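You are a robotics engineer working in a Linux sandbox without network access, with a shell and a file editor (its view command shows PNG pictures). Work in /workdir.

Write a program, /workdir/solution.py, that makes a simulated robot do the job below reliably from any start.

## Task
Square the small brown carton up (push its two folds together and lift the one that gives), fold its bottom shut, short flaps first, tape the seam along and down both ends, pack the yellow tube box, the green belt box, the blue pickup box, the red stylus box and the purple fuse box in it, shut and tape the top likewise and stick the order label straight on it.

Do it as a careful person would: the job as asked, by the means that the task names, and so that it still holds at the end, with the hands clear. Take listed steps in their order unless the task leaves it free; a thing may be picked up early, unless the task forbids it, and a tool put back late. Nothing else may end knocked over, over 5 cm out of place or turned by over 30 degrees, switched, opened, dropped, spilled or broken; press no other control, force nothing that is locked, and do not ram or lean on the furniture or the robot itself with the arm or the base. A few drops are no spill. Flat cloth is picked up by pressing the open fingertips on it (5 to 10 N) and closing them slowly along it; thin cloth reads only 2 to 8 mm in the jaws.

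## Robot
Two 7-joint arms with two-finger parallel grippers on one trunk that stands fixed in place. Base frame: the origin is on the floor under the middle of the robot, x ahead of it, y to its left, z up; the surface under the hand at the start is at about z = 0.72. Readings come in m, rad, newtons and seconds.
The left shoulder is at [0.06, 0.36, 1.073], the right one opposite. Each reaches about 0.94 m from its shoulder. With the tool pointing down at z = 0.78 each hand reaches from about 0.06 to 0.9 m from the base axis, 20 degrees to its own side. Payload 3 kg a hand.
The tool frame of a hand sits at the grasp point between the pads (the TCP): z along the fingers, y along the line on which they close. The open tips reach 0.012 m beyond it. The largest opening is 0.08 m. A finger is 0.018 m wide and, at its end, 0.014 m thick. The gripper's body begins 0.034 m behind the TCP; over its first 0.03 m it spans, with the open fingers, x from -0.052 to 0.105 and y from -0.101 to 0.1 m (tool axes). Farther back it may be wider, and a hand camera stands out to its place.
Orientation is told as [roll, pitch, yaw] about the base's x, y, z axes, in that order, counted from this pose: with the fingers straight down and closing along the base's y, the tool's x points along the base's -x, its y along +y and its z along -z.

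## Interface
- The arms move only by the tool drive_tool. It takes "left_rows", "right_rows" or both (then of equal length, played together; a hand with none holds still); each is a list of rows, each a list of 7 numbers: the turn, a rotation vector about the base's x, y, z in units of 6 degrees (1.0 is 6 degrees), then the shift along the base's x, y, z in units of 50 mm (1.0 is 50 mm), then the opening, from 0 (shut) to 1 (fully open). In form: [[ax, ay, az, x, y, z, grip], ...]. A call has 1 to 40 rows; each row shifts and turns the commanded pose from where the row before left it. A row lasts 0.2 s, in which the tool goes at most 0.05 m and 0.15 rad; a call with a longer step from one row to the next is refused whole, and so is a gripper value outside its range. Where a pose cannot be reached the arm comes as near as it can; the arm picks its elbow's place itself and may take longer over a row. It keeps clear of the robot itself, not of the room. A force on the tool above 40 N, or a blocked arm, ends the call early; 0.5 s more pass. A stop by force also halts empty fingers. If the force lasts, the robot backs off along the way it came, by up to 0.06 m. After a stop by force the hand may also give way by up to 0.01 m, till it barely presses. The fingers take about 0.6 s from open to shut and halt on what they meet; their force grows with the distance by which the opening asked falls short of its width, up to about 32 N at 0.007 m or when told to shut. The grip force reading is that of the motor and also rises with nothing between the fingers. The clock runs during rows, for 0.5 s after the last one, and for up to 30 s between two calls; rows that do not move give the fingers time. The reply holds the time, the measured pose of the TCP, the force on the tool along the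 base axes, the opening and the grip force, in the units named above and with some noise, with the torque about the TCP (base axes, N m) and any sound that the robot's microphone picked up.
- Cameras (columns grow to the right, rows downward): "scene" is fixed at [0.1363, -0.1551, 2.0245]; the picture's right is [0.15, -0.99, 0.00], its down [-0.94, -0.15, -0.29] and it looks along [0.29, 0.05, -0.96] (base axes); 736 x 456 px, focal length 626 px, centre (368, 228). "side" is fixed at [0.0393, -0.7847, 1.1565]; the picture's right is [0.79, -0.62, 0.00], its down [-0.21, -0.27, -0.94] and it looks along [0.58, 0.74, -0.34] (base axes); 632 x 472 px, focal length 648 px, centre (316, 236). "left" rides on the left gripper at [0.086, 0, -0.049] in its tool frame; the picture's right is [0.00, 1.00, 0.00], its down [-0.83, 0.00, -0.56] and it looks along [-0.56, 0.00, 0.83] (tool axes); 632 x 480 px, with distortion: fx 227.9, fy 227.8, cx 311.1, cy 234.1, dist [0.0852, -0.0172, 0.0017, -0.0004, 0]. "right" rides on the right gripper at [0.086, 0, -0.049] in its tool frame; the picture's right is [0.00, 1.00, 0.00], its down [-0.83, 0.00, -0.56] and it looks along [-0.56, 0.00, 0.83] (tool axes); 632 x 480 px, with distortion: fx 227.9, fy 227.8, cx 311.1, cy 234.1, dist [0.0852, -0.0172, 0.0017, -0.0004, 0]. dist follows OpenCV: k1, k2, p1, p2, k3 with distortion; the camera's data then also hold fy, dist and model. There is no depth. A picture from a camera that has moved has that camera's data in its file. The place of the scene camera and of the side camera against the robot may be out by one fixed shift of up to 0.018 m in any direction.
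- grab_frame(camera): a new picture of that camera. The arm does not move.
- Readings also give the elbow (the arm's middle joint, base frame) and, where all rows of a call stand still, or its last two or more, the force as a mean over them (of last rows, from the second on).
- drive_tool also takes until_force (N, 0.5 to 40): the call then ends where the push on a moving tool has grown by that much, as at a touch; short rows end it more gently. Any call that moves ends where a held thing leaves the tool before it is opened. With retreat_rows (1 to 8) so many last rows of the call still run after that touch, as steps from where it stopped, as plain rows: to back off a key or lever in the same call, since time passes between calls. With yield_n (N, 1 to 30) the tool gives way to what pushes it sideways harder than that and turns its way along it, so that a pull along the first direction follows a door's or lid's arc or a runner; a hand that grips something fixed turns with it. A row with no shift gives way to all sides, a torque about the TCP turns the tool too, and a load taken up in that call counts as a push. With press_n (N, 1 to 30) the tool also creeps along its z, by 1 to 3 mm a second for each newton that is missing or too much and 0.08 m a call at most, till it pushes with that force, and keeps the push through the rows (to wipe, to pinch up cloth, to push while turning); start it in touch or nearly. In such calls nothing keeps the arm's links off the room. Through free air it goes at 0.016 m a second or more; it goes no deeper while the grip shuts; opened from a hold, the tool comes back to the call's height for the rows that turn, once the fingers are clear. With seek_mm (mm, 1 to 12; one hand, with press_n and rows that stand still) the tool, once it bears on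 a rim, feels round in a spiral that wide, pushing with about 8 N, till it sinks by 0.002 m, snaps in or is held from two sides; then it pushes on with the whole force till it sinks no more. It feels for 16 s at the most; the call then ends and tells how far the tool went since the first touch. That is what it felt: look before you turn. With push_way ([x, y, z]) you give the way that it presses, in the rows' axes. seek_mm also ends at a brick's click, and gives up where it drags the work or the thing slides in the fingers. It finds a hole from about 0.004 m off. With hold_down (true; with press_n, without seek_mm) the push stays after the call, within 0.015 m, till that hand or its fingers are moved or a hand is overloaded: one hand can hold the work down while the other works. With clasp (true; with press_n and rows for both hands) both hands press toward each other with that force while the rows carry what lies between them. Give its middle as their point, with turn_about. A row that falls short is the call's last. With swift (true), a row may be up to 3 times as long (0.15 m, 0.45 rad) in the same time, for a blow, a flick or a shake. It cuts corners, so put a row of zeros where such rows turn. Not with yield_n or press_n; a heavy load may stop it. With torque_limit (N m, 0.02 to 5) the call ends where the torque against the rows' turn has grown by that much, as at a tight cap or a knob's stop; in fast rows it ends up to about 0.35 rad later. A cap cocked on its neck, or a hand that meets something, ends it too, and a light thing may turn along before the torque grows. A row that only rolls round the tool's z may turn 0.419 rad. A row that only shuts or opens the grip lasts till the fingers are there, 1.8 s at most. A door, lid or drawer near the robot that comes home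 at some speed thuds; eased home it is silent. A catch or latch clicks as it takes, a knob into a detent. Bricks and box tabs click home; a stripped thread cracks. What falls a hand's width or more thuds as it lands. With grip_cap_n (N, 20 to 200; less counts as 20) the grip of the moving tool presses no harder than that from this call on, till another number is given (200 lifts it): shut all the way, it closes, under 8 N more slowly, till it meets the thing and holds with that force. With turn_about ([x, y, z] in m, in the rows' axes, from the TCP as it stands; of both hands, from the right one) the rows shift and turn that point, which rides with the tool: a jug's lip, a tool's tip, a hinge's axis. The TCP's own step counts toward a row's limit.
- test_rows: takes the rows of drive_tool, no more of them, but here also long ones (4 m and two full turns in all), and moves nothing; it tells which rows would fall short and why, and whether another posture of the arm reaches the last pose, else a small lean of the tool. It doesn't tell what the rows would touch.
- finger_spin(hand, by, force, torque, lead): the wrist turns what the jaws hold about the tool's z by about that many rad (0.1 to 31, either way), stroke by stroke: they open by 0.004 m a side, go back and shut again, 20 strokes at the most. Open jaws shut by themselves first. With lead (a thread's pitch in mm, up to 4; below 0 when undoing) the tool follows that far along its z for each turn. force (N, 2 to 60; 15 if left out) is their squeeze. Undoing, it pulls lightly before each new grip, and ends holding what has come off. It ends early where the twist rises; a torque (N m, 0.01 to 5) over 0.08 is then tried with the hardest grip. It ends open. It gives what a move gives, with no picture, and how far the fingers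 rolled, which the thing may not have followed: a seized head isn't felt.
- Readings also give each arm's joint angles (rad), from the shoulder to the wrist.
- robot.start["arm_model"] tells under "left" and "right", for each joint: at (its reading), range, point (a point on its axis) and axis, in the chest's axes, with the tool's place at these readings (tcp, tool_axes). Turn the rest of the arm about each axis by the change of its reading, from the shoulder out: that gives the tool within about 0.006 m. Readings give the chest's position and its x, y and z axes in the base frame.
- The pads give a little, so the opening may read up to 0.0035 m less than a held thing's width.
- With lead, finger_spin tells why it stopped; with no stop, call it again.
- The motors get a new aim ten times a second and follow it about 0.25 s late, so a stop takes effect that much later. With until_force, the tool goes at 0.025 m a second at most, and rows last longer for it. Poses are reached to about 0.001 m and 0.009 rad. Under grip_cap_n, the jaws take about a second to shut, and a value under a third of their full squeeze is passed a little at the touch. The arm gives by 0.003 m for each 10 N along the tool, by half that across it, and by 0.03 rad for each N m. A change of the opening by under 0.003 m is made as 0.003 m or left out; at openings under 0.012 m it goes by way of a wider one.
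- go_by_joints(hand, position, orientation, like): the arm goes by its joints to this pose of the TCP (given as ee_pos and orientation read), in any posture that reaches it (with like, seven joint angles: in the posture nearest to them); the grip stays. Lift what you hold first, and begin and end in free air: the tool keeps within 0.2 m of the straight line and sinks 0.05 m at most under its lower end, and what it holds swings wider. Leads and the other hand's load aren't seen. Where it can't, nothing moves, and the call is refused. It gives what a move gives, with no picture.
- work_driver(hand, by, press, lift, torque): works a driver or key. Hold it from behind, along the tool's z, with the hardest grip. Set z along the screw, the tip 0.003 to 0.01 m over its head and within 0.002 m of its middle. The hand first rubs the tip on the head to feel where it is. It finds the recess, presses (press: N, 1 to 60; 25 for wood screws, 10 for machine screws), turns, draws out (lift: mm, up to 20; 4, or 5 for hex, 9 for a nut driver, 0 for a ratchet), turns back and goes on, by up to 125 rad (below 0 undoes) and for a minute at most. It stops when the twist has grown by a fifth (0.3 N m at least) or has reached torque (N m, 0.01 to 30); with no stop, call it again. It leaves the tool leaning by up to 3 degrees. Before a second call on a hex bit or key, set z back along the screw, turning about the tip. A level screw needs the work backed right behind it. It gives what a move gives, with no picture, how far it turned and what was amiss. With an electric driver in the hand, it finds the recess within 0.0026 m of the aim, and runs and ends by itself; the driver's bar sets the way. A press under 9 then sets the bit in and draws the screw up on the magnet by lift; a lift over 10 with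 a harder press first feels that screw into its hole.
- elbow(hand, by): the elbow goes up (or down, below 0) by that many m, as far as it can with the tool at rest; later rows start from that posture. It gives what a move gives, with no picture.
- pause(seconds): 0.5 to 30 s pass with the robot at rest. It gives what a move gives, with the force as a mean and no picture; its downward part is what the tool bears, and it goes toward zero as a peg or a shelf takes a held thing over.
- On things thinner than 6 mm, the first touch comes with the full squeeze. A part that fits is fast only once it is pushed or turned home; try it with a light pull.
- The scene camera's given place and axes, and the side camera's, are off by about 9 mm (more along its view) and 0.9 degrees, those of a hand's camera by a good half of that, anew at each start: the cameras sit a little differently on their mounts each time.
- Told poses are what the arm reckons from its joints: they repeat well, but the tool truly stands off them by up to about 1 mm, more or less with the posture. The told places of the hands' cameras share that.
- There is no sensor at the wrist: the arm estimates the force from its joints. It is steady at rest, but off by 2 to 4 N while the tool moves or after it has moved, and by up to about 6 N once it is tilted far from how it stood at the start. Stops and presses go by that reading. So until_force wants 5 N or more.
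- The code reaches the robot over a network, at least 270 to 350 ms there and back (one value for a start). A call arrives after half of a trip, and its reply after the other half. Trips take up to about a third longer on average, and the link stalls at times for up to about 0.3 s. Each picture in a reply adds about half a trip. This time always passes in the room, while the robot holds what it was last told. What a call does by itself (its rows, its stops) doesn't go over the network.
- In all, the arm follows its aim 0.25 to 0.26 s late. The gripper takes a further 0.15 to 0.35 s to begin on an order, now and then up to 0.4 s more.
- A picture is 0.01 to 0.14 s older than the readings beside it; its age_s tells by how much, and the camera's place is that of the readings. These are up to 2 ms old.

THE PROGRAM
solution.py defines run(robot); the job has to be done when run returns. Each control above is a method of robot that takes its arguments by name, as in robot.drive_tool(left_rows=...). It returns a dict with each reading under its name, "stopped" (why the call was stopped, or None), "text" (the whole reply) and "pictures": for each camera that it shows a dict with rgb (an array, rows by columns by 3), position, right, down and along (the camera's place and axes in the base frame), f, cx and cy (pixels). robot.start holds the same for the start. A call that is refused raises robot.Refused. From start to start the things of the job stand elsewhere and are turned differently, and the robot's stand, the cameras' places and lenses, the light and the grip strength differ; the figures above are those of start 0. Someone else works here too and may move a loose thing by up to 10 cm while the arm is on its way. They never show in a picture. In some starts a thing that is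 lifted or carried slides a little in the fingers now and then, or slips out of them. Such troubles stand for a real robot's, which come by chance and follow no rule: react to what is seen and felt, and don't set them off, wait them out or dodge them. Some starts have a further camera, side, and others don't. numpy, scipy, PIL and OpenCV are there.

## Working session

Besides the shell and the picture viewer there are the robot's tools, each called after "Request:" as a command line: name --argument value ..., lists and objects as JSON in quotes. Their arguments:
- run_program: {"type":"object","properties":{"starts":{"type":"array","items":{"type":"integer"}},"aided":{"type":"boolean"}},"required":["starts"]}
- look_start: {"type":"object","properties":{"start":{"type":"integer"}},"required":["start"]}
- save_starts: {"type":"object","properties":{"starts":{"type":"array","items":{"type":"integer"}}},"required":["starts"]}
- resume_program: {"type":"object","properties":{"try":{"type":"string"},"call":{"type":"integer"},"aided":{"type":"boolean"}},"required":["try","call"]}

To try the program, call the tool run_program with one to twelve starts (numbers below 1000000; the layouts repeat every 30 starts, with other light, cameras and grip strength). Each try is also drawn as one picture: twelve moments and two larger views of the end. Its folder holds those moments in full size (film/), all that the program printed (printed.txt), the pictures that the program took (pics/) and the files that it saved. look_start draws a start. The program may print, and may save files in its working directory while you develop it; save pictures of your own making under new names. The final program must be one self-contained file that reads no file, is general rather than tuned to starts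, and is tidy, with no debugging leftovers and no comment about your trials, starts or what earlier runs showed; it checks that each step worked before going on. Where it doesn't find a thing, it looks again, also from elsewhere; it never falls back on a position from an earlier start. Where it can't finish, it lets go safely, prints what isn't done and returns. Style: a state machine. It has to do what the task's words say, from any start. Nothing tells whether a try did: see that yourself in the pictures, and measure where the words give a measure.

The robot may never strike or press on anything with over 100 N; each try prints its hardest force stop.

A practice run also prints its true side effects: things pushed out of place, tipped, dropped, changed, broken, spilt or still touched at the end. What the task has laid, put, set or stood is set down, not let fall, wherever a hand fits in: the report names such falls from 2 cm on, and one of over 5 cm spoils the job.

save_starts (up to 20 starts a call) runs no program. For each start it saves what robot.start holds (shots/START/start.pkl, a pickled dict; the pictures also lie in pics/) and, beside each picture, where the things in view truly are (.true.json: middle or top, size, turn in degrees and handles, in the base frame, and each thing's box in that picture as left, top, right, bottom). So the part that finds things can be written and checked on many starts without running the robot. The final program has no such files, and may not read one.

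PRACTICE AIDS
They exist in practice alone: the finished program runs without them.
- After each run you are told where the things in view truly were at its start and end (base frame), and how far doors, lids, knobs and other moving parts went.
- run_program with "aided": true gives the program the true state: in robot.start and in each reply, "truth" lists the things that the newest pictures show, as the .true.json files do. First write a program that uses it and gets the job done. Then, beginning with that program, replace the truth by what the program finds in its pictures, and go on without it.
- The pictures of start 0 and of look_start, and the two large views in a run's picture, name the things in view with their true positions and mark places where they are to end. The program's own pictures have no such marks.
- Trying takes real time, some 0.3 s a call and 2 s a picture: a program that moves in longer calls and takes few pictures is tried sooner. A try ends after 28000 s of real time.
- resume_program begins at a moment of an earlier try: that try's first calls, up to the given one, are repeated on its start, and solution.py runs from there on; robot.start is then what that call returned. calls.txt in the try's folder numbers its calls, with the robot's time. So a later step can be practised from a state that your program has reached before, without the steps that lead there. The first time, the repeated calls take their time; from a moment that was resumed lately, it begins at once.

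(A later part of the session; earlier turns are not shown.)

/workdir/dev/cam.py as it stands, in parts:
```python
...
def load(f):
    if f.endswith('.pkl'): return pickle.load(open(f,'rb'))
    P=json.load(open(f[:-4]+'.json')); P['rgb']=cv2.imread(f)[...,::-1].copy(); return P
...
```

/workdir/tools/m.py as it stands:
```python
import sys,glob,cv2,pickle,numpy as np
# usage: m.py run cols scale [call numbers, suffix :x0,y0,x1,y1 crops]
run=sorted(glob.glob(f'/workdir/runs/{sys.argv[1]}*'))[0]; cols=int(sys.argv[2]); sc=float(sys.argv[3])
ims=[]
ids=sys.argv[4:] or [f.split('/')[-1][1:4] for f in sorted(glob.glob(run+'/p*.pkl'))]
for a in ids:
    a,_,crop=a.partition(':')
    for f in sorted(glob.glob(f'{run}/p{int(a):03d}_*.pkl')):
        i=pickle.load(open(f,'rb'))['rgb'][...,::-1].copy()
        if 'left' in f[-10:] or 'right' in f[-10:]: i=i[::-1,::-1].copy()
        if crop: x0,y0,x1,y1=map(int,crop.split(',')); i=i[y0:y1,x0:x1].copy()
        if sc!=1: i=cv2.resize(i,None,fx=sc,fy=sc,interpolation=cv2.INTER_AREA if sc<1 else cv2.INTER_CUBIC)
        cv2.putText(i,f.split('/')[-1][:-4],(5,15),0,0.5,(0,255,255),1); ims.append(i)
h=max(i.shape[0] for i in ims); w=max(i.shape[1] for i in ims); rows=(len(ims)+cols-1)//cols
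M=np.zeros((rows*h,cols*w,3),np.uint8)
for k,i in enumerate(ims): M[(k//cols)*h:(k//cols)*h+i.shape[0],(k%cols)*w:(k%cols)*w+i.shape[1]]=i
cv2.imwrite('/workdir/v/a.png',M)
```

```bash
cd /workdir; cat dev/body.py; cat dev/kin.py; cat dev/cam.py; sed -n '/^def run/,$p' solution.py
```

```text
from kin import *
import itertools
def boxpts(c,h,R=np.eye(3),n=0.012):
    g=[np.linspace(-a,a,max(2,int(2*a/n)+1)) for a in h]; P=np.array(list(itertools.product(*g)))
    e=(np.abs(np.abs(P)-h)<1e-9).sum(1); return P[e>=1]@R.T+c, e[e>=1]
def cyl(c,a,r,L,n=0.012):
    a=unit(a); u=unit(np.cross(a,[0.3,0.5,0.8])); v=np.cross(a,u)
    return np.array([c+a*s+r*(u*math.cos(t)+v*math.sin(t)) for s in np.linspace(-L/2,L/2,max(2,int(L/n)+1)) for t in np.linspace(0,6.283,int(6.283*r/n)+1)])
CR=np.column_stack([-CAM_D,Y,CAM_A]); 
PARTS={'body':(V(0,0,-0.05),V(0.021,0.101,0.016),np.eye(3)),'body2':(V(0,0,-0.084),V(0.029,0.102,0.018),np.eye(3)),'grip':(V(0,0,-0.122),V(0.04,0.088,0.017),np.eye(3)),'block':(V(-0.041,0,-0.062),V(0.011,0.02,0.024),np.eye(3)),
 'cam':(CAM_P-CAM_A*0.013,V(0.012,0.014,0.012),CR),'stalk':(V(0.06,0,-0.085),V(0.04,0.005,0.005),rot(Y,-38))}
HAND={k:boxpts(*v) for k,v in PARTS.items()}
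def parts(h,p,R,g,q=None,edges=False):
    o={k:(P[e>=2] if edges else P)@R.T+p for k,(P,e) in HAND.items()}
    o['fing']=np.vstack([boxpts(V(0,s*(0.04*g+0.007),-0.011),V(0.009,0.007,0.023))[0] for s in(1,-1)])@R.T+p
    o['l7']=cyl(V(0,0,-0.128),Z,0.044,0.055,0.02 if edges else 0.012)@R.T+p
    o['l6']=cyl(V(0,0,-0.21),Z,0.046,0.11,0.03 if edges else 0.012)@R.T+p
    if q is not None:
        _,_,P,A=ARM[h].fk(q); c=P[5]+A[5]*np.dot(p-P[5],A[5])
        o['j6']=cyl(c,A[5],0.055,0.12,0.03 if edges else 0.015)
        o['l5']=cyl(c-A[4]*0.17*np.sign(np.dot(A[4],c-P[3])),A[4],0.06,0.34,0.03)
    return o
def sdbox(P,c,h,R=np.eye(3)):
    d=np.abs((P-c)@R)-h; return np.linalg.norm(np.maximum(d,0),axis=1)+np.minimum(d.max(1),0)

def world(B):
    B=V(B[0],B[1],0); I=np.eye(3)
    return {'board':(B+V(0,0,0.72),V(0.165,0.39,0.01),I),'table':(B+V(0.2,0,0.70),V(0.41,0.6,0.02),I),
      'feeder':(B+V(0.101,-0.208,0.7675),V(0.059,0.06,0.0375),I),'label':(B+V(0.063,-0.208,0.805),V(0.045,0.03,0.001),I),
      'boxesL':(B+V(0,0.33,0.75),V(0.17,0.085,0.02),I),'boxesB':(B+V(0.16,0.1,0.75),V(0.06,0.24,0.02),I),
      'gun':(B+V(0,-0.335,0.759),V(0.154,0.063,0.029),I),
      'leaflet':(B+V(0.273,0,0.852),V(0.003,0.21,0.16),rot(Y,35))}
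def clear(h,p,R,g,obs,q=None,skip=()):
    o=[]
    for k,P in parts(h,p,R,g,q).items():
        for n,b in obs.items():
            if (k,n) not in skip: o.append((sdbox(P,*b).min(),k,n))
    return sorted(o)
def fmt(o,n=2): return ' '.join('%s/%s %.0f'%(k,m,d*1000) for d,k,m in o[:n])
import pickle, sys
sys.path.insert(0,'/workdir/dev')
from lib import *
AM=pickle.load(open('/workdir/shots/0/start.pkl','rb'))['arm_model']
CH=V(0,0,1.0731)
def rodr(a,t):
    K=np.array([[0,-a[2],a[1]],[a[2],0,-a[0]],[-a[1],a[0],0]]); return np.eye(3)+math.sin(t)*K+(1-math.cos(t))*K@K
class Arm:
    def __init__(s,h):
        m=AM[h]; s.h=h; s.at=np.array(m['at']); s.P=np.array(m['point'])+CH; s.A=np.array([unit(a) for a in m['axis']])
        s.tcp=np.array(m['tcp'])+CH; s.R=Rot.from_matrix(np.array(m['tool_axes']).T).as_matrix(); s.rng=np.array(m['range'])
    def fk(s,q):
        R=np.eye(3); t=np.zeros(3); P=[];A=[]
        for i in range(7):
            P.append(R@s.P[i]+t); A.append(R@s.A[i])
            Ri=rodr(s.A[i],q[i]-s.at[i]); t=t+R@(s.P[i]-Ri@s.P[i]); R=R@Ri
        return R@s.tcp+t,R@s.R,np.array(P),np.array(A)
    def ik(s,p,R,q,it=60,k=0.15):
        q=np.array(q,float); mid=s.rng.mean(1); half=(s.rng[:,1]-s.rng[:,0])/2
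        for n in range(it):
            pc,Rc,P,A=s.fk(q); e=np.r_[p-pc,0.3*rotvec(R@Rc.T)]
            J=np.vstack([np.cross(A,pc-P).T,0.3*A.T])
            Ji=J.T@np.linalg.inv(J@J.T+1e-4*np.eye(6))
            u=(q-mid)/half; g=-(u**5)*2-0.3*V(0,0,q[2],0,0,0,0)*0.3
            dq=Ji@e+(np.eye(7)-Ji@J)@g*(k if n<it-8 else 0)
            dq*=min(1,0.2/(np.abs(dq).max()+1e-9))
            q=np.clip(q+dq,s.rng[:,0],s.rng[:,1])
        pc,Rc,P,A=s.fk(q)
        return q,np.linalg.norm(p-pc)+0.3*np.linalg.norm(rotvec(R@Rc.T))
    def margin(s,q): 
        m=np.minimum(q-s.rng[:,0],s.rng[:,1]-q); return m.min(),int(m.argmin())+1
    def path(s,W,q=None,it=14):
        q=s.at.copy() if q is None else q; out=[]
        p0,R0_,_,_=s.fk(q)
        for p,R in W:
            a=rotvec(R@R0_.T); n=max(1,math.ceil(max(np.linalg.norm(p-p0)/0.06,np.linalg.norm(a)/0.3))); worst=0; wm=(9,0)
            for k in range(1,n+1):
                q,e=s.ik(p0+(p-p0)*k/n,Rot.from_rotvec(a*k/n).as_matrix()@R0_,q,it); worst=max(worst,e); wm=min(wm,s.margin(q))
            out.append((q,worst,wm)); p0,R0_=p,R
        return out
ARM={h:Arm(h) for h in ('left','right')}
def rep(h,W,q=None):
    o=ARM[h].path(W,q)
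    for (p,R),(q,e,m) in zip(W,o):
        print(h[0],np.round(p,3),'z',np.round(R[:,2],2),'x',np.round(R[:,0],2),'err %.3f marg %.2f j%d'%(e,*m),'q',np.round(q,2))
    return o[-1][0]
import json,pickle,glob,cv2,numpy as np
def load(f):
    if f.endswith('.pkl'): return pickle.load(open(f,'rb'))
    P=json.load(open(f[:-4]+'.json')); P['rgb']=cv2.imread(f)[...,::-1].copy(); return P
def pk(run,n): return load(glob.glob(f'/workdir/runs/{run}*/p{n:03d}_*.pkl')[0])
def KD(P): return np.array([[P['f'],0,P['cx']],[0,P.get('fy',P['f']),P['cy']],[0,0,1.]]),np.array(P.get('dist',[0]*5),float)
def Rc(P): return np.array([P['right'],P['down'],P['along']],float)
def proj(P,X):
    K,D=KD(P); c=(np.asarray(X,float).reshape(-1,3)-P['position'])@Rc(P).T
    x,y=c[:,0]/c[:,2],c[:,1]/c[:,2]; r=x*x+y*y; k=1+D[0]*r+D[1]*r*r+D[4]*r**3
    u=x*k+2*D[2]*x*y+D[3]*(r+2*x*x); v=y*k+D[2]*(r+2*y*y)+2*D[3]*x*y
    o=np.c_[u*K[0,0]+K[0,2],v*K[1,1]+K[1,2]]; o[(c[:,2]<0.005)|(r>4)]=-1e4; return o
def ray(P,uv):
    K,D=KD(P); n=cv2.undistortPoints(np.asarray(uv,float).reshape(-1,1,2),K,D).reshape(-1,2)
    return np.c_[n,np.ones(len(n))]@Rc(P)
def onz(P,uv,z):
    d=ray(P,uv); p=np.array(P['position']); return p+d*((z-p[2])/d[:,2])[:,None]
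def ortho(P,x0,x1,y0,y1,z,res=0.0005,grid=0.01):
    xs=np.arange(x1,x0,-res); ys=np.arange(y1,y0,-res); G=np.stack(np.broadcast_arrays(xs[:,None],ys[None,:],z),-1)
    uv=proj(P,G.reshape(-1,3)).reshape(len(xs),len(ys),2).astype(np.float32)
    im=cv2.remap(P['rgb'][...,::-1].copy(),uv[...,0],uv[...,1],cv2.INTER_CUBIC)
    if grid:
        o=im.copy()
        for x in np.arange(np.ceil(x0/grid)*grid,x1,grid):
            r=int(round((x1-x)/res)); cv2.line(o,(0,r),(len(ys),r),(255,255,0),1); cv2.putText(im,'%.2f'%x,(0,r),0,0.35,(255,255,255),1); cv2.putText(o,'%.2f'%x,(0,r),0,0.35,(255,255,255),1)
        for k,y in enumerate(np.arange(np.ceil(y0/grid)*grid,y1,grid)):
            c=int(round((y1-y)/res)); cv2.line(o,(c,0),(c,len(xs)),(255,255,0),1)
            for q in (im,o): cv2.putText(q,'%.2f'%y,(c-14,10+10*(k%2)),0,0.35,(255,255,255),1)
        im=cv2.addWeighted(im,0.75,o,0.25,0)
    return im
def hcat(ims,out='/workdir/v/a.png'):
    h=max(i.shape[0] for i in ims); cv2.imwrite(out,np.hstack([np.pad(i,((0,h-i.shape[0]),(0,4),(0,0))) for i in ims]))
def run(robot):
    b=Bot(robot); b.g['left']=0; b.g['right']=1
    c=V(0.51,-0.189,0.815)
    b.move(right=[(V(0.5,-0.33,0.96),ori(roll=20,yaw=-45),0.2)],tag='right')
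    both(b,[clasp(c+V(0,0,0.07),-42,0.03),clasp(c+V(0,0,0.01),-42,0.015),clasp(c,-42,0.008)],v=[0.2,0.15,0.08]); b.ang()
    for g in (0.003,-0.001,-0.004,-0.007):
        both(b,[clasp(c,-42,g)],v=0.03); b.ang()
        if g==-0.001: b.pic('right'); b.pic('left'); b.pic('scene')
    both(b,[clasp(c+V(0,0,0.04),-42,-0.007)],v=0.1); b.ang(); b.pic('side')
```

View /workdir/start0/pics/000_scene.png

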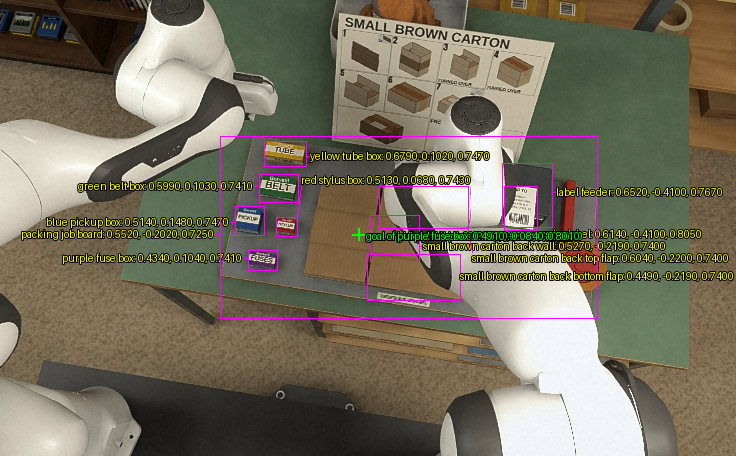

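View /workdir/start0/pics/000_side.png

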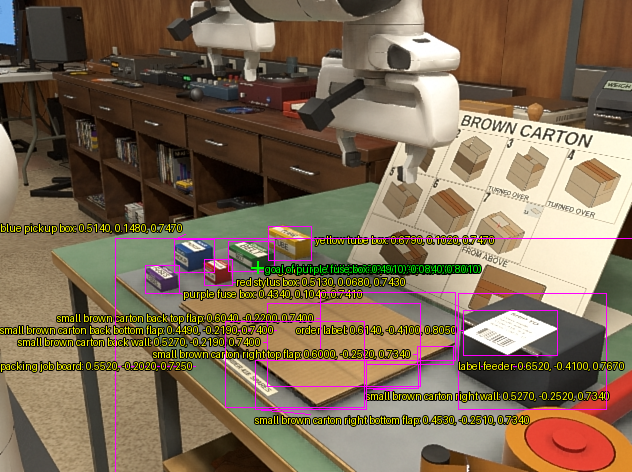

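```bash
cd /workdir; cat runs/024_start0/printed.txt | cut -c1-260; ls runs/024_start0; python3 tools/m.py 024 2 1; cat shots/0/pics/000_scene.true.json | python3 -c "
import json,sys
for t in json.load(sys.stdin): print({k:v for k,v in t.items() if k!='box'})" | cut -c1-420
```

```text
[1] right right rows=6 real=5.2 t=29.4 stop=None 
     r p=[0.4997, -0.3296, 0.9604] e=[-0.3  0.4  0.4] er=[ 0.2  0.  -0.4] F=[0.4, 2.4, 0.8] T=[-0.32, -0.02, -0.04] w=0.0159 gf=0.1
[2] both left+right rows=11 real=6.7 t=32.4 stop=None 
     l p=[0.5113, -0.0629, 0.8131] e=[ 0.1 -0.3 -0.6] er=[-0.1  0.  -0.2] F=[0.6, -0.5, 0.0] T=[0.05, 0.2, 0.27] w=0.016 gf=0.0
     r p=[0.5103, -0.3159, 0.8133] e=[-0.9 -0.5 -0.4] er=[-0.1 -0.1 -0.2] F=[0.1, 4.5, 0.0] T=[-0.14, -0.15, -0.11] w=0.0159 gf=0.0
     A C[0.528, -0.179, 0.732] yaw-91.0 tilt0 bbf=0 bw=97 lbf=0 ltf=0 lw=83 rbf=-0 rtf=-0 rw=83
[3] both left+right rows=1 real=3.4 t=33.5 stop=None 
     l p=[0.5113, -0.0682, 0.8137] e=[ 0.1 -0.6  0. ] er=[-0.1  0.  -0.2] F=[1.3, 0.0, -2.0] T=[-0.28, 0.28, 0.08] w=0.016 gf=0.1
     r p=[0.5108, -0.3103, 0.8136] e=[-0.4  0.1 -0.1] er=[-0.1 -0.1 -0.2] F=[0.0, 4.1, -1.6] T=[0.06, -0.2, -0.19] w=0.0159 gf=0.0
     A C[0.528, -0.179, 0.732] yaw-91.0 tilt0 bbf=0 bw=97 lbf=0 ltf=0 lw=83 rbf=-0 rtf=-0 rw=83
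[4] both left+right rows=1 real=4.0 t=34.5 stop=None 
     l p=[0.5115, -0.0702, 0.8135] e=[ 0.3  1.4 -0.2] er=[ 0.1  0.1 -0.3] F=[0.9, 2.5, -1.1] T=[-0.22, 0.27, 0.1] w=0.016 gf=0.0
     r p=[0.5103, -0.3078, 0.8139] e=[-0.9 -1.4  0.2] er=[-0.1 -0.1 -0.3] F=[0.0, 0.6, -0.2] T=[0.03, -0.19, -0.1] w=0.0159 gf=0.1
     A C[0.534, -0.181, 0.733] yaw-86.0 tilt1 bbf=0 bw=96 lbf=0 ltf=0 lw=84 rbf=-0 rtf=-0 rw=84
[5] pic right 
[6] pic left 
[7] pic scene 
[8] both left+right rows=1 real=7.6 t=37.1 stop=None 
     l p=[0.5112, -0.0724, 0.8131] e=[-0.   2.2 -0.6] er=[ 0.1  0.1 -0.2] F=[-0.3, 4.7, -1.7] T=[-0.21, 0.25, 0.18] w=0.016 gf=0.1
     r p=[0.5108, -0.3062, 0.8145] e=[-0.4 -2.8  0.8] er=[-0.1 -0.  -0.4] F=[-0.1, -0.8, -0.9] T=[0.07, -0.16, -0.26] w=0.0159 gf=0.1
     A C[0.535, -0.181, 0.744] yaw-86.0 tilt7 bbf=0 bw=103 lbf=0 ltf=0 lw=77 rbf=1 rtf=-0 rw=77
[9] both left+right rows=1 real=6.6 t=38.1 stop=None 
     l p=[0.5115, -0.0733, 0.8129] e=[ 0.3  4.3 -0.8] er=[ 0.2  0.1 -0.2] F=[-0.5, 9.5, 0.3] T=[-0.14, 0.24, 0.17] w=0.016 gf=0.0
     r p=[0.5109, -0.3063, 0.8145] e=[-0.3 -5.9  0.8] er=[-0.1  0.2 -0.3] F=[0.9, -5.5, -0.6] T=[0.2, -0.01, -0.19] w=0.0159 gf=0.0
     A C[0.535, -0.18, 0.746] yaw-85.0 tilt8 bbf=0 bw=104 fbf=0 lbf=0 ltf=0 lw=76 rbf=2 rtf=-0 rw=76
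[10] both left+right rows=2 real=7.4 t=39.3 stop=None 
     l p=[0.5115, -0.0773, 0.8533] e=[ 0.3  0.3 -0.4] er=[ 0.   0.1 -0.2] F=[1.8, 1.0, -0.2] T=[-0.08, 0.11, -0.27] w=0.016 gf=0.1
     r p=[0.5105, -0.301, 0.8537] e=[-0.7 -0.6  0. ] er=[-0.1  0.2 -0.1] F=[1.4, 4.8, -2.6] T=[0.05, -0.17, -0.24] w=0.0159 gf=0.1
     A C[0.535, -0.177, 0.76] yaw-85.0 tilt17 bbf=0 bw=113 lbf=0 ltf=0 lw=67 rbf=1 rtf=-0 rw=67
[11] pic side 
calls.txt
film
film.png
p005_right.pkl
p006_left.pkl
p007_scene.pkl
p011_side.pkl
pics
printed.txt
solution.pyTraceback (most recent call last):
  File "<string>", line 3, in <module>
    for t in json.load(sys.stdin): print({k:v for k,v in t.items() if k!='box'})
                                                         ^^^^^^^
AttributeError: 'str' object has no attribute 'items'
```

View /workdir/v/a.png

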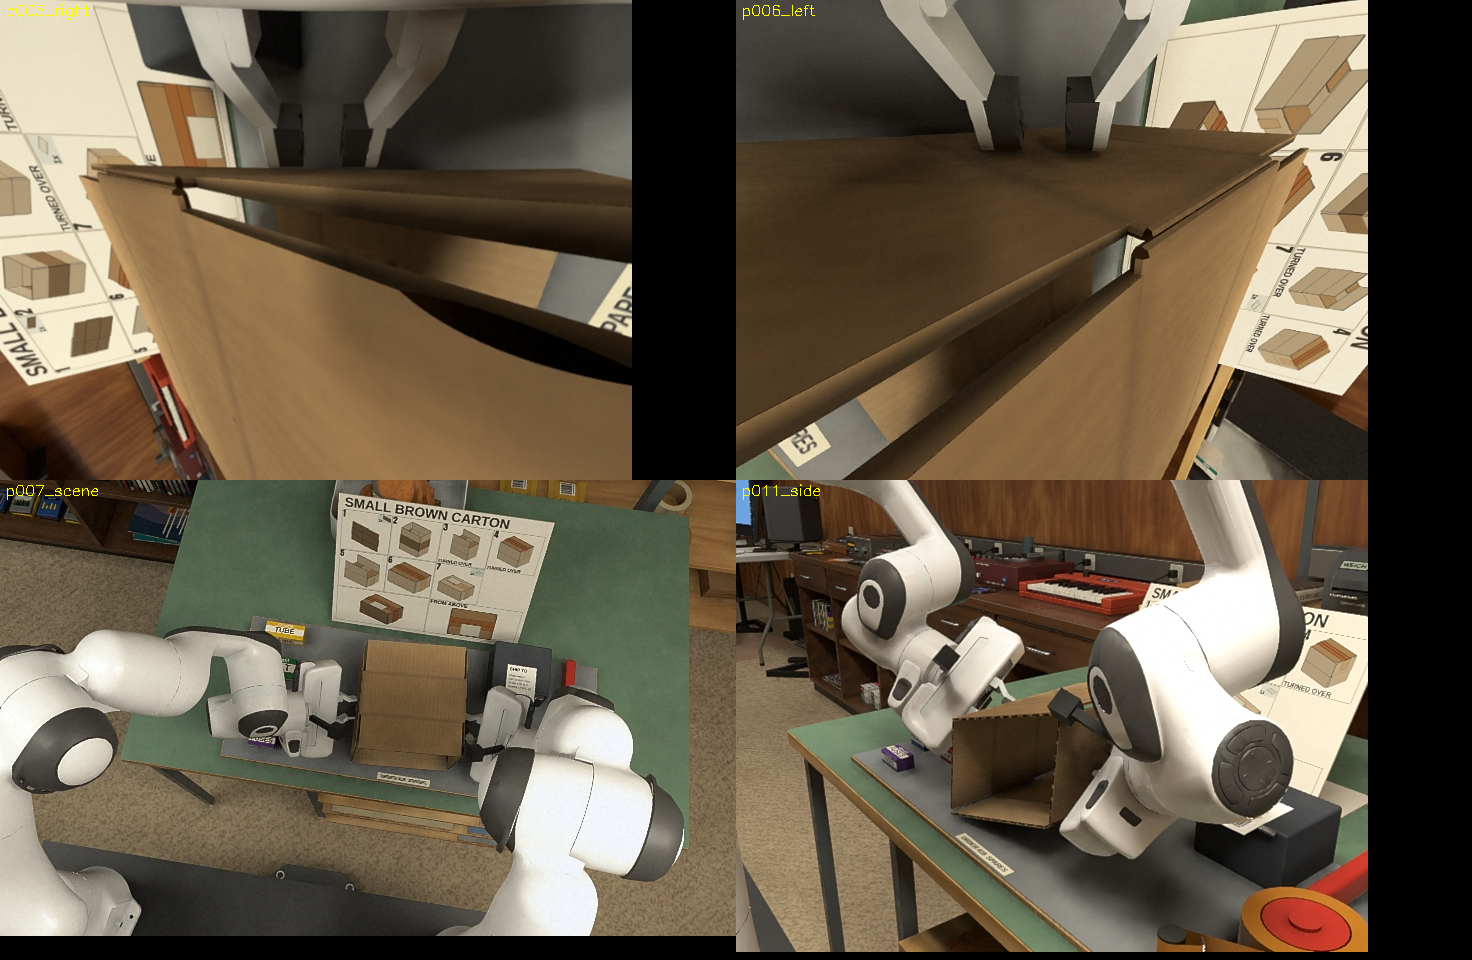

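```bash
cd /workdir; python3 -c "
import json,sys
d=json.load(open('shots/0/pics/000_scene.true.json'))
print(d.keys())
for k,v in d.items():
    if isinstance(v,list):
        for t in v: print({k:v for k,v in t.items() if k!='box'} if isinstance(t,dict) else t)
    else: print(k,v)" | cut -c1-520; ls runs/00[1-4]*/ runs/011*/ runs/012*/ runs/013* runs/014* runs/015* runs/016*; ls v
```

```text
dict_keys(['time_s', 'things'])
time_s 0.0
{'name': 'small brown carton', 'centre': [0.528, -0.084, 0.732], 'size': [0.2, 0.086, 0.004], 'yaw': -90.0, 'tilt': 0, 'foot_top_z': [0.73, 0.733]}
{'name': 'yellow tube box', 'centre': [0.679, 0.102, 0.747], 'size': [0.085, 0.034, 0.034], 'yaw': -90.0, 'tilt': 0, 'foot_top_z': [0.73, 0.764]}
{'name': 'small brown carton inside', 'top': [0.491, -0.084, 0.801], 'size': [0.188, 0.123], 'yaw': -90.0}
{'name': 'green belt box', 'centre': [0.599, 0.103, 0.741], 'size': [0.075, 0.045, 0.022], 'yaw': -90.0, 'tilt': 0, 'foot_top_z': [0.73, 0.752]}
{'name': 'blue pickup box', 'centre': [0.514, 0.148, 0.747], 'size': [0.048, 0.048, 0.034], 'yaw': -90.0, 'tilt': 0, 'foot_top_z': [0.73, 0.764]}
{'name': 'red stylus box', 'centre': [0.513, 0.068, 0.743], 'size': [0.036, 0.03, 0.026], 'yaw': -90.0, 'tilt': 0, 'foot_top_z': [0.73, 0.756]}
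{'name': 'purple fuse box', 'centre': [0.434, 0.104, 0.741], 'size': [0.055, 0.03, 0.022], 'yaw': -90.0, 'tilt': 0, 'foot_top_z': [0.73, 0.752]}
{'name': 'order label', 'centre': [0.614, -0.41, 0.805], 'size': [0.06, 0.09, 0.0], 'yaw': -90.0, 'tilt': 0, 'foot_top_z': [0.804, 0.806]}
{'name': 'small brown carton back wall', 'centre': [0.527, -0.219, 0.74], 'moves': 'turns', 'axis': [-1.0, 0.01, 0.0], 'pivot': [0.526, -0.319, 0.738], 'now': 178.0, 'shut_open': [90.0, 0.0]}
{'name': 'small brown carton back top flap', 'centre': [0.604, -0.22, 0.74], 'handles': [[0.63, -0.22, 0.74]], 'moves': 'turns', 'axis': [0.01, 1.0, 0.0], 'pivot': [0.57, -0.219, 0.74], 'now': 0.0, 'shut_open': [90.0, 0.0]}
{'name': 'small brown carton right wall', 'centre': [0.527, -0.252, 0.734], 'moves': 'turns', 'axis': [-1.0, 0.01, 0.0], 'pivot': [0.527, -0.184, 0.733], 'now': 2.0, 'shut_open': [90.0, 0.0]}
{'name': 'small brown carton right top flap', 'centre': [0.6, -0.252, 0.734], 'handles': [[0.626, -0.252, 0.734]], 'moves': 'turns', 'axis': [-0.01, -1.0, 0.03], 'pivot': [0.566, -0.252, 0.734], 'now': -0.0, 'shut_open': [90.0, 0.0]}
{'name': 'packing job board', 'centre': [0.552, -0.202, 0.725], 'size': [0.78, 0.33, 0.01], 'yaw': -90.0, 'tilt': 0, 'foot_top_z': [0.72, 0.73]}
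{'name': 'small brown carton back bottom flap', 'centre': [0.449, -0.219, 0.74], 'handles': [[0.423, -0.251, 0.74]], 'moves': 'turns', 'axis': [-0.01, -1.0, 0.0], 'pivot': [0.484, -0.219, 0.74], 'now': 0.0, 'shut_open': [90.0, 0.0]}
{'name': 'small brown carton right bottom flap', 'centre': [0.453, -0.251, 0.734], 'handles': [[0.427, -0.23, 0.733]], 'moves': 'turns', 'axis': [0.01, 1.0, -0.03], 'pivot': [0.487, -0.252, 0.734], 'now': -0.0, 'shut_open': [90.0, 0.0]}
{'name': 'label feeder', 'centre': [0.652, -0.41, 0.767], 'size': [0.12, 0.118, 0.075], 'yaw': -90.0, 'tilt': 0, 'foot_top_z': [0.73, 0.805]}
runs/003_start0/:
calls.txt
film
film.png
pics
printed.txt
solution.py

runs/004_start0/:
calls.txt
film
film.png
pics
printed.txt
solution.py

runs/011_start0/:
calls.txt
film
film.png
p003_side.pkl
p005_side.pkl
p008_side.pkl
p010_side.pkl
pics
printed.txt
solution.py

runs/012_start0/:
calls.txt
film
film.png
p002_right.pkl
p006_side.pkl
p008_side.pkl
p009_right.pkl
pics
printed.txt
solution.py

runs/013_start0:
calls.txt
film
film.png
p005_side.pkl
p006_right.pkl
p008_side.pkl
pics
printed.txt
solution.py

runs/014_start0:
calls.txt
film
film.png
p005_side.pkl
p007_side.pkl
pics
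printed.txt
solution.py

runs/015_start0:
calls.txt
film
film.png
p004_side.pkl
p006_side.pkl
pics
printed.txt
solution.py

runs/016_start0:
calls.txt
film
film.png
p004_side.pkl
p007_side.pkl
p009_side.pkl
pics
printed.txt
solution.py
a.png
b.png
```

```bash
cd /workdir; ls runs/001* runs/002* runs/001*/pics runs/002*/pics runs/003*/pics runs/004*/pics; python3 tools/m.py 012 2 1.2; cp v/a.png v/b.png; python3 tools/m.py 016 2 1.2
```

```text
runs/003_start0/pics:
000_left.json
000_left.png
000_right.json
000_right.png
000_scene.json
000_scene.png
000_side.json
000_side.png
002_scene.json
002_scene.png

runs/004_start0/pics:
000_left.json
000_left.png
000_right.json
000_right.png
000_scene.json
000_scene.png
000_side.json
000_side.png
002_right.json
002_right.png
004_right.json
004_right.png
007_right.json
007_right.png
009_right.json
009_right.png
011_right.json
011_right.png
014_right.json
014_right.png
017_right.json
017_right.png
019_right.json
019_right.png
021_scene.json
021_scene.png
022_side.json
022_side.pngls: cannot access 'runs/001*': No such file or directory
ls: cannot access 'runs/002*': No such file or directory
ls: cannot access 'runs/001*/pics': No such file or directory
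ls: cannot access 'runs/002*/pics': No such file or directory
```

View /workdir/v/b.png

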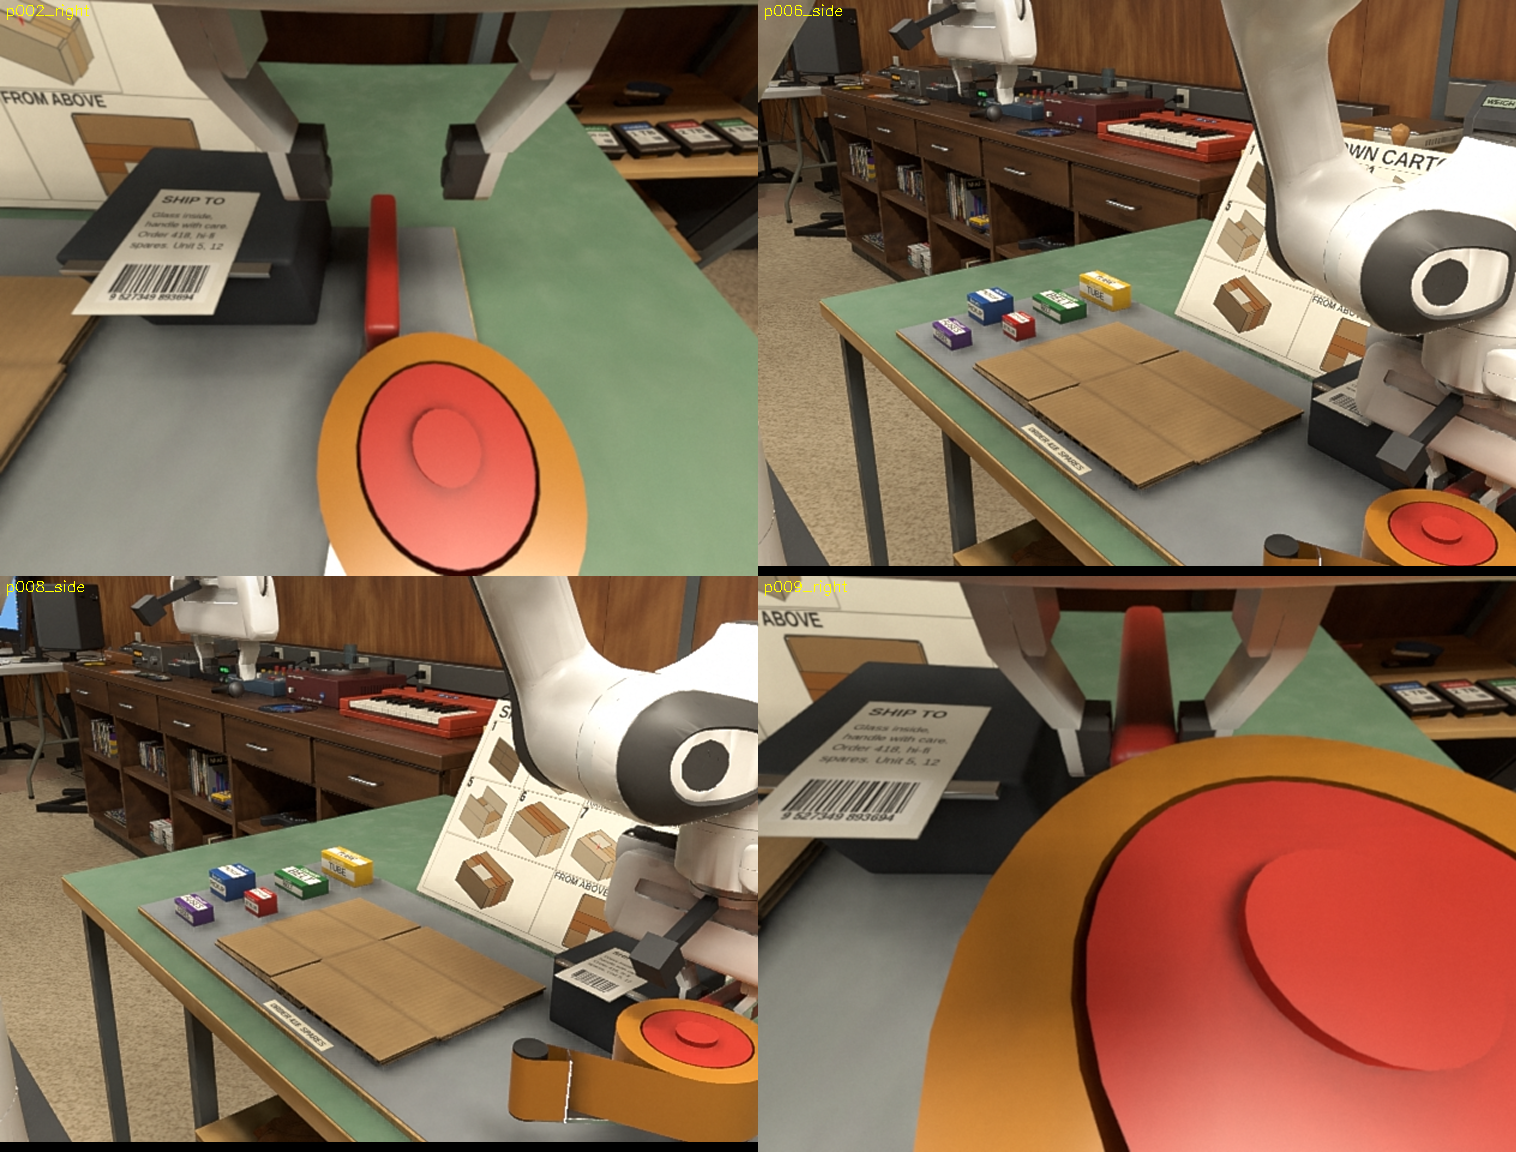

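View /workdir/v/a.png

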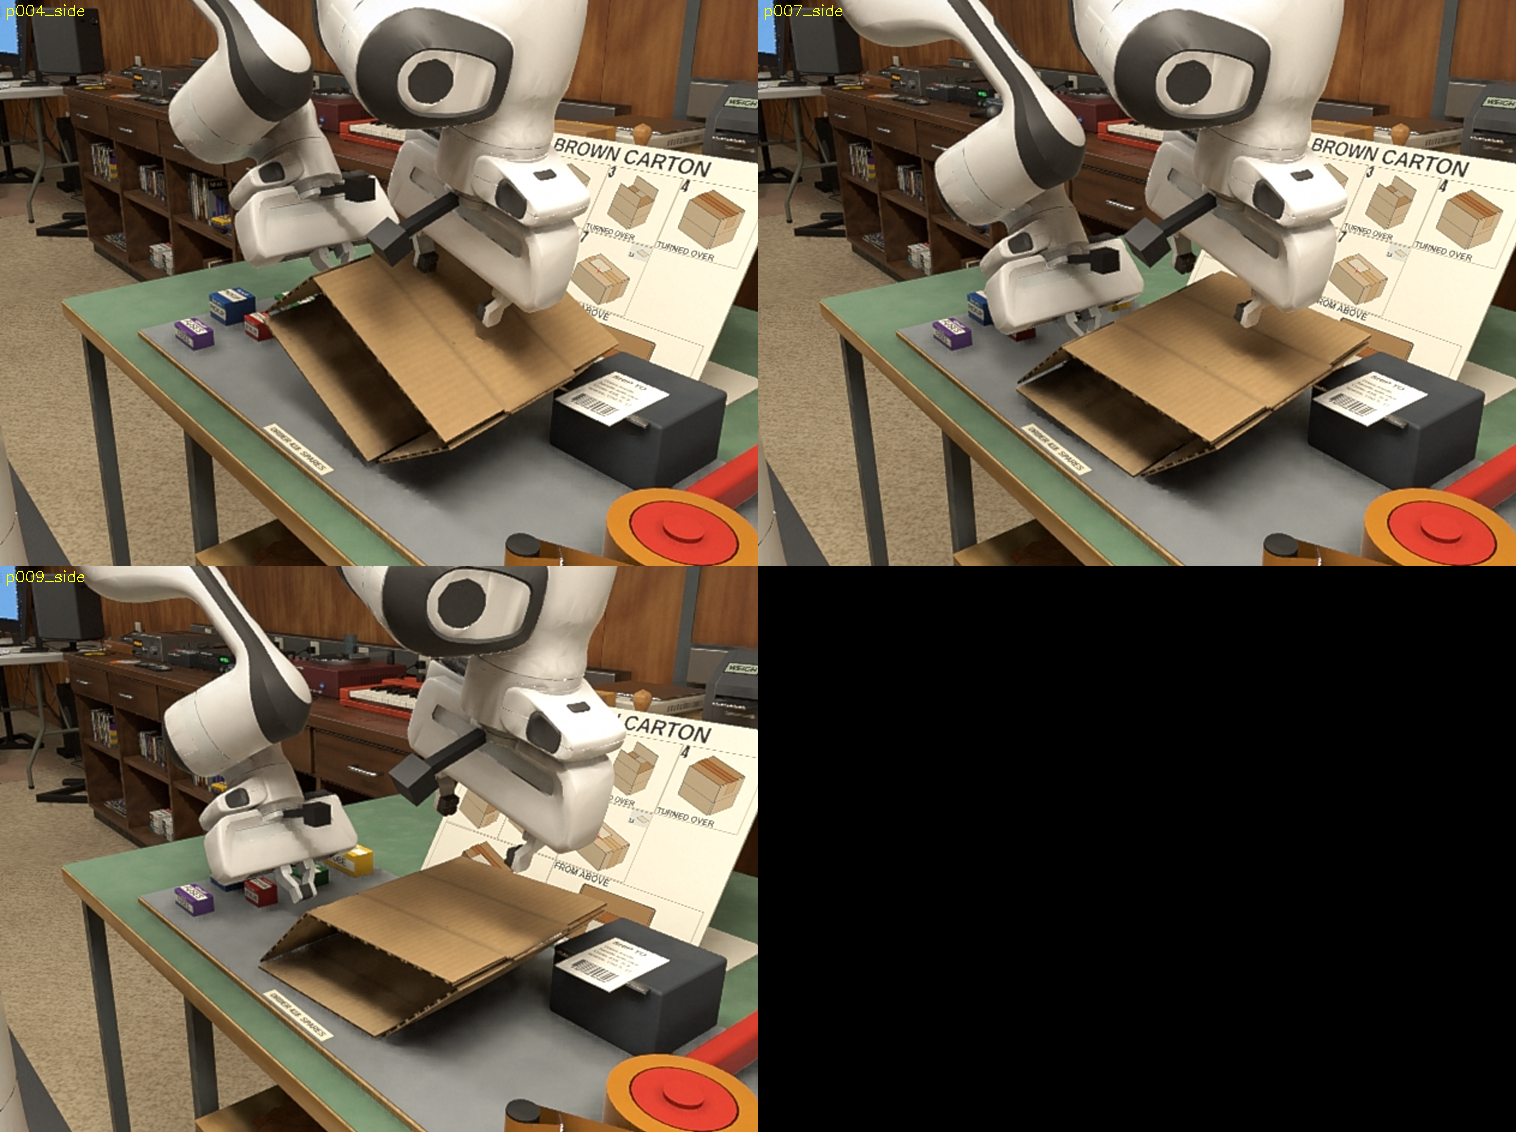

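```bash
cd /workdir; python3 - <<'E'
import cv2,numpy as np
ims=[cv2.imread(f'runs/004_start0/pics/{n:03d}_right.png')[::-1,::-1] for n in (2,4,7,9,11,14,17,19)]
M=np.vstack([np.hstack(ims[i:i+3]+[np.zeros_like(ims[0])]*(3-len(ims[i:i+3]))) for i in (0,3,6)])
cv2.imwrite('v/a.png',M)
E
```

```text
(no output)
```

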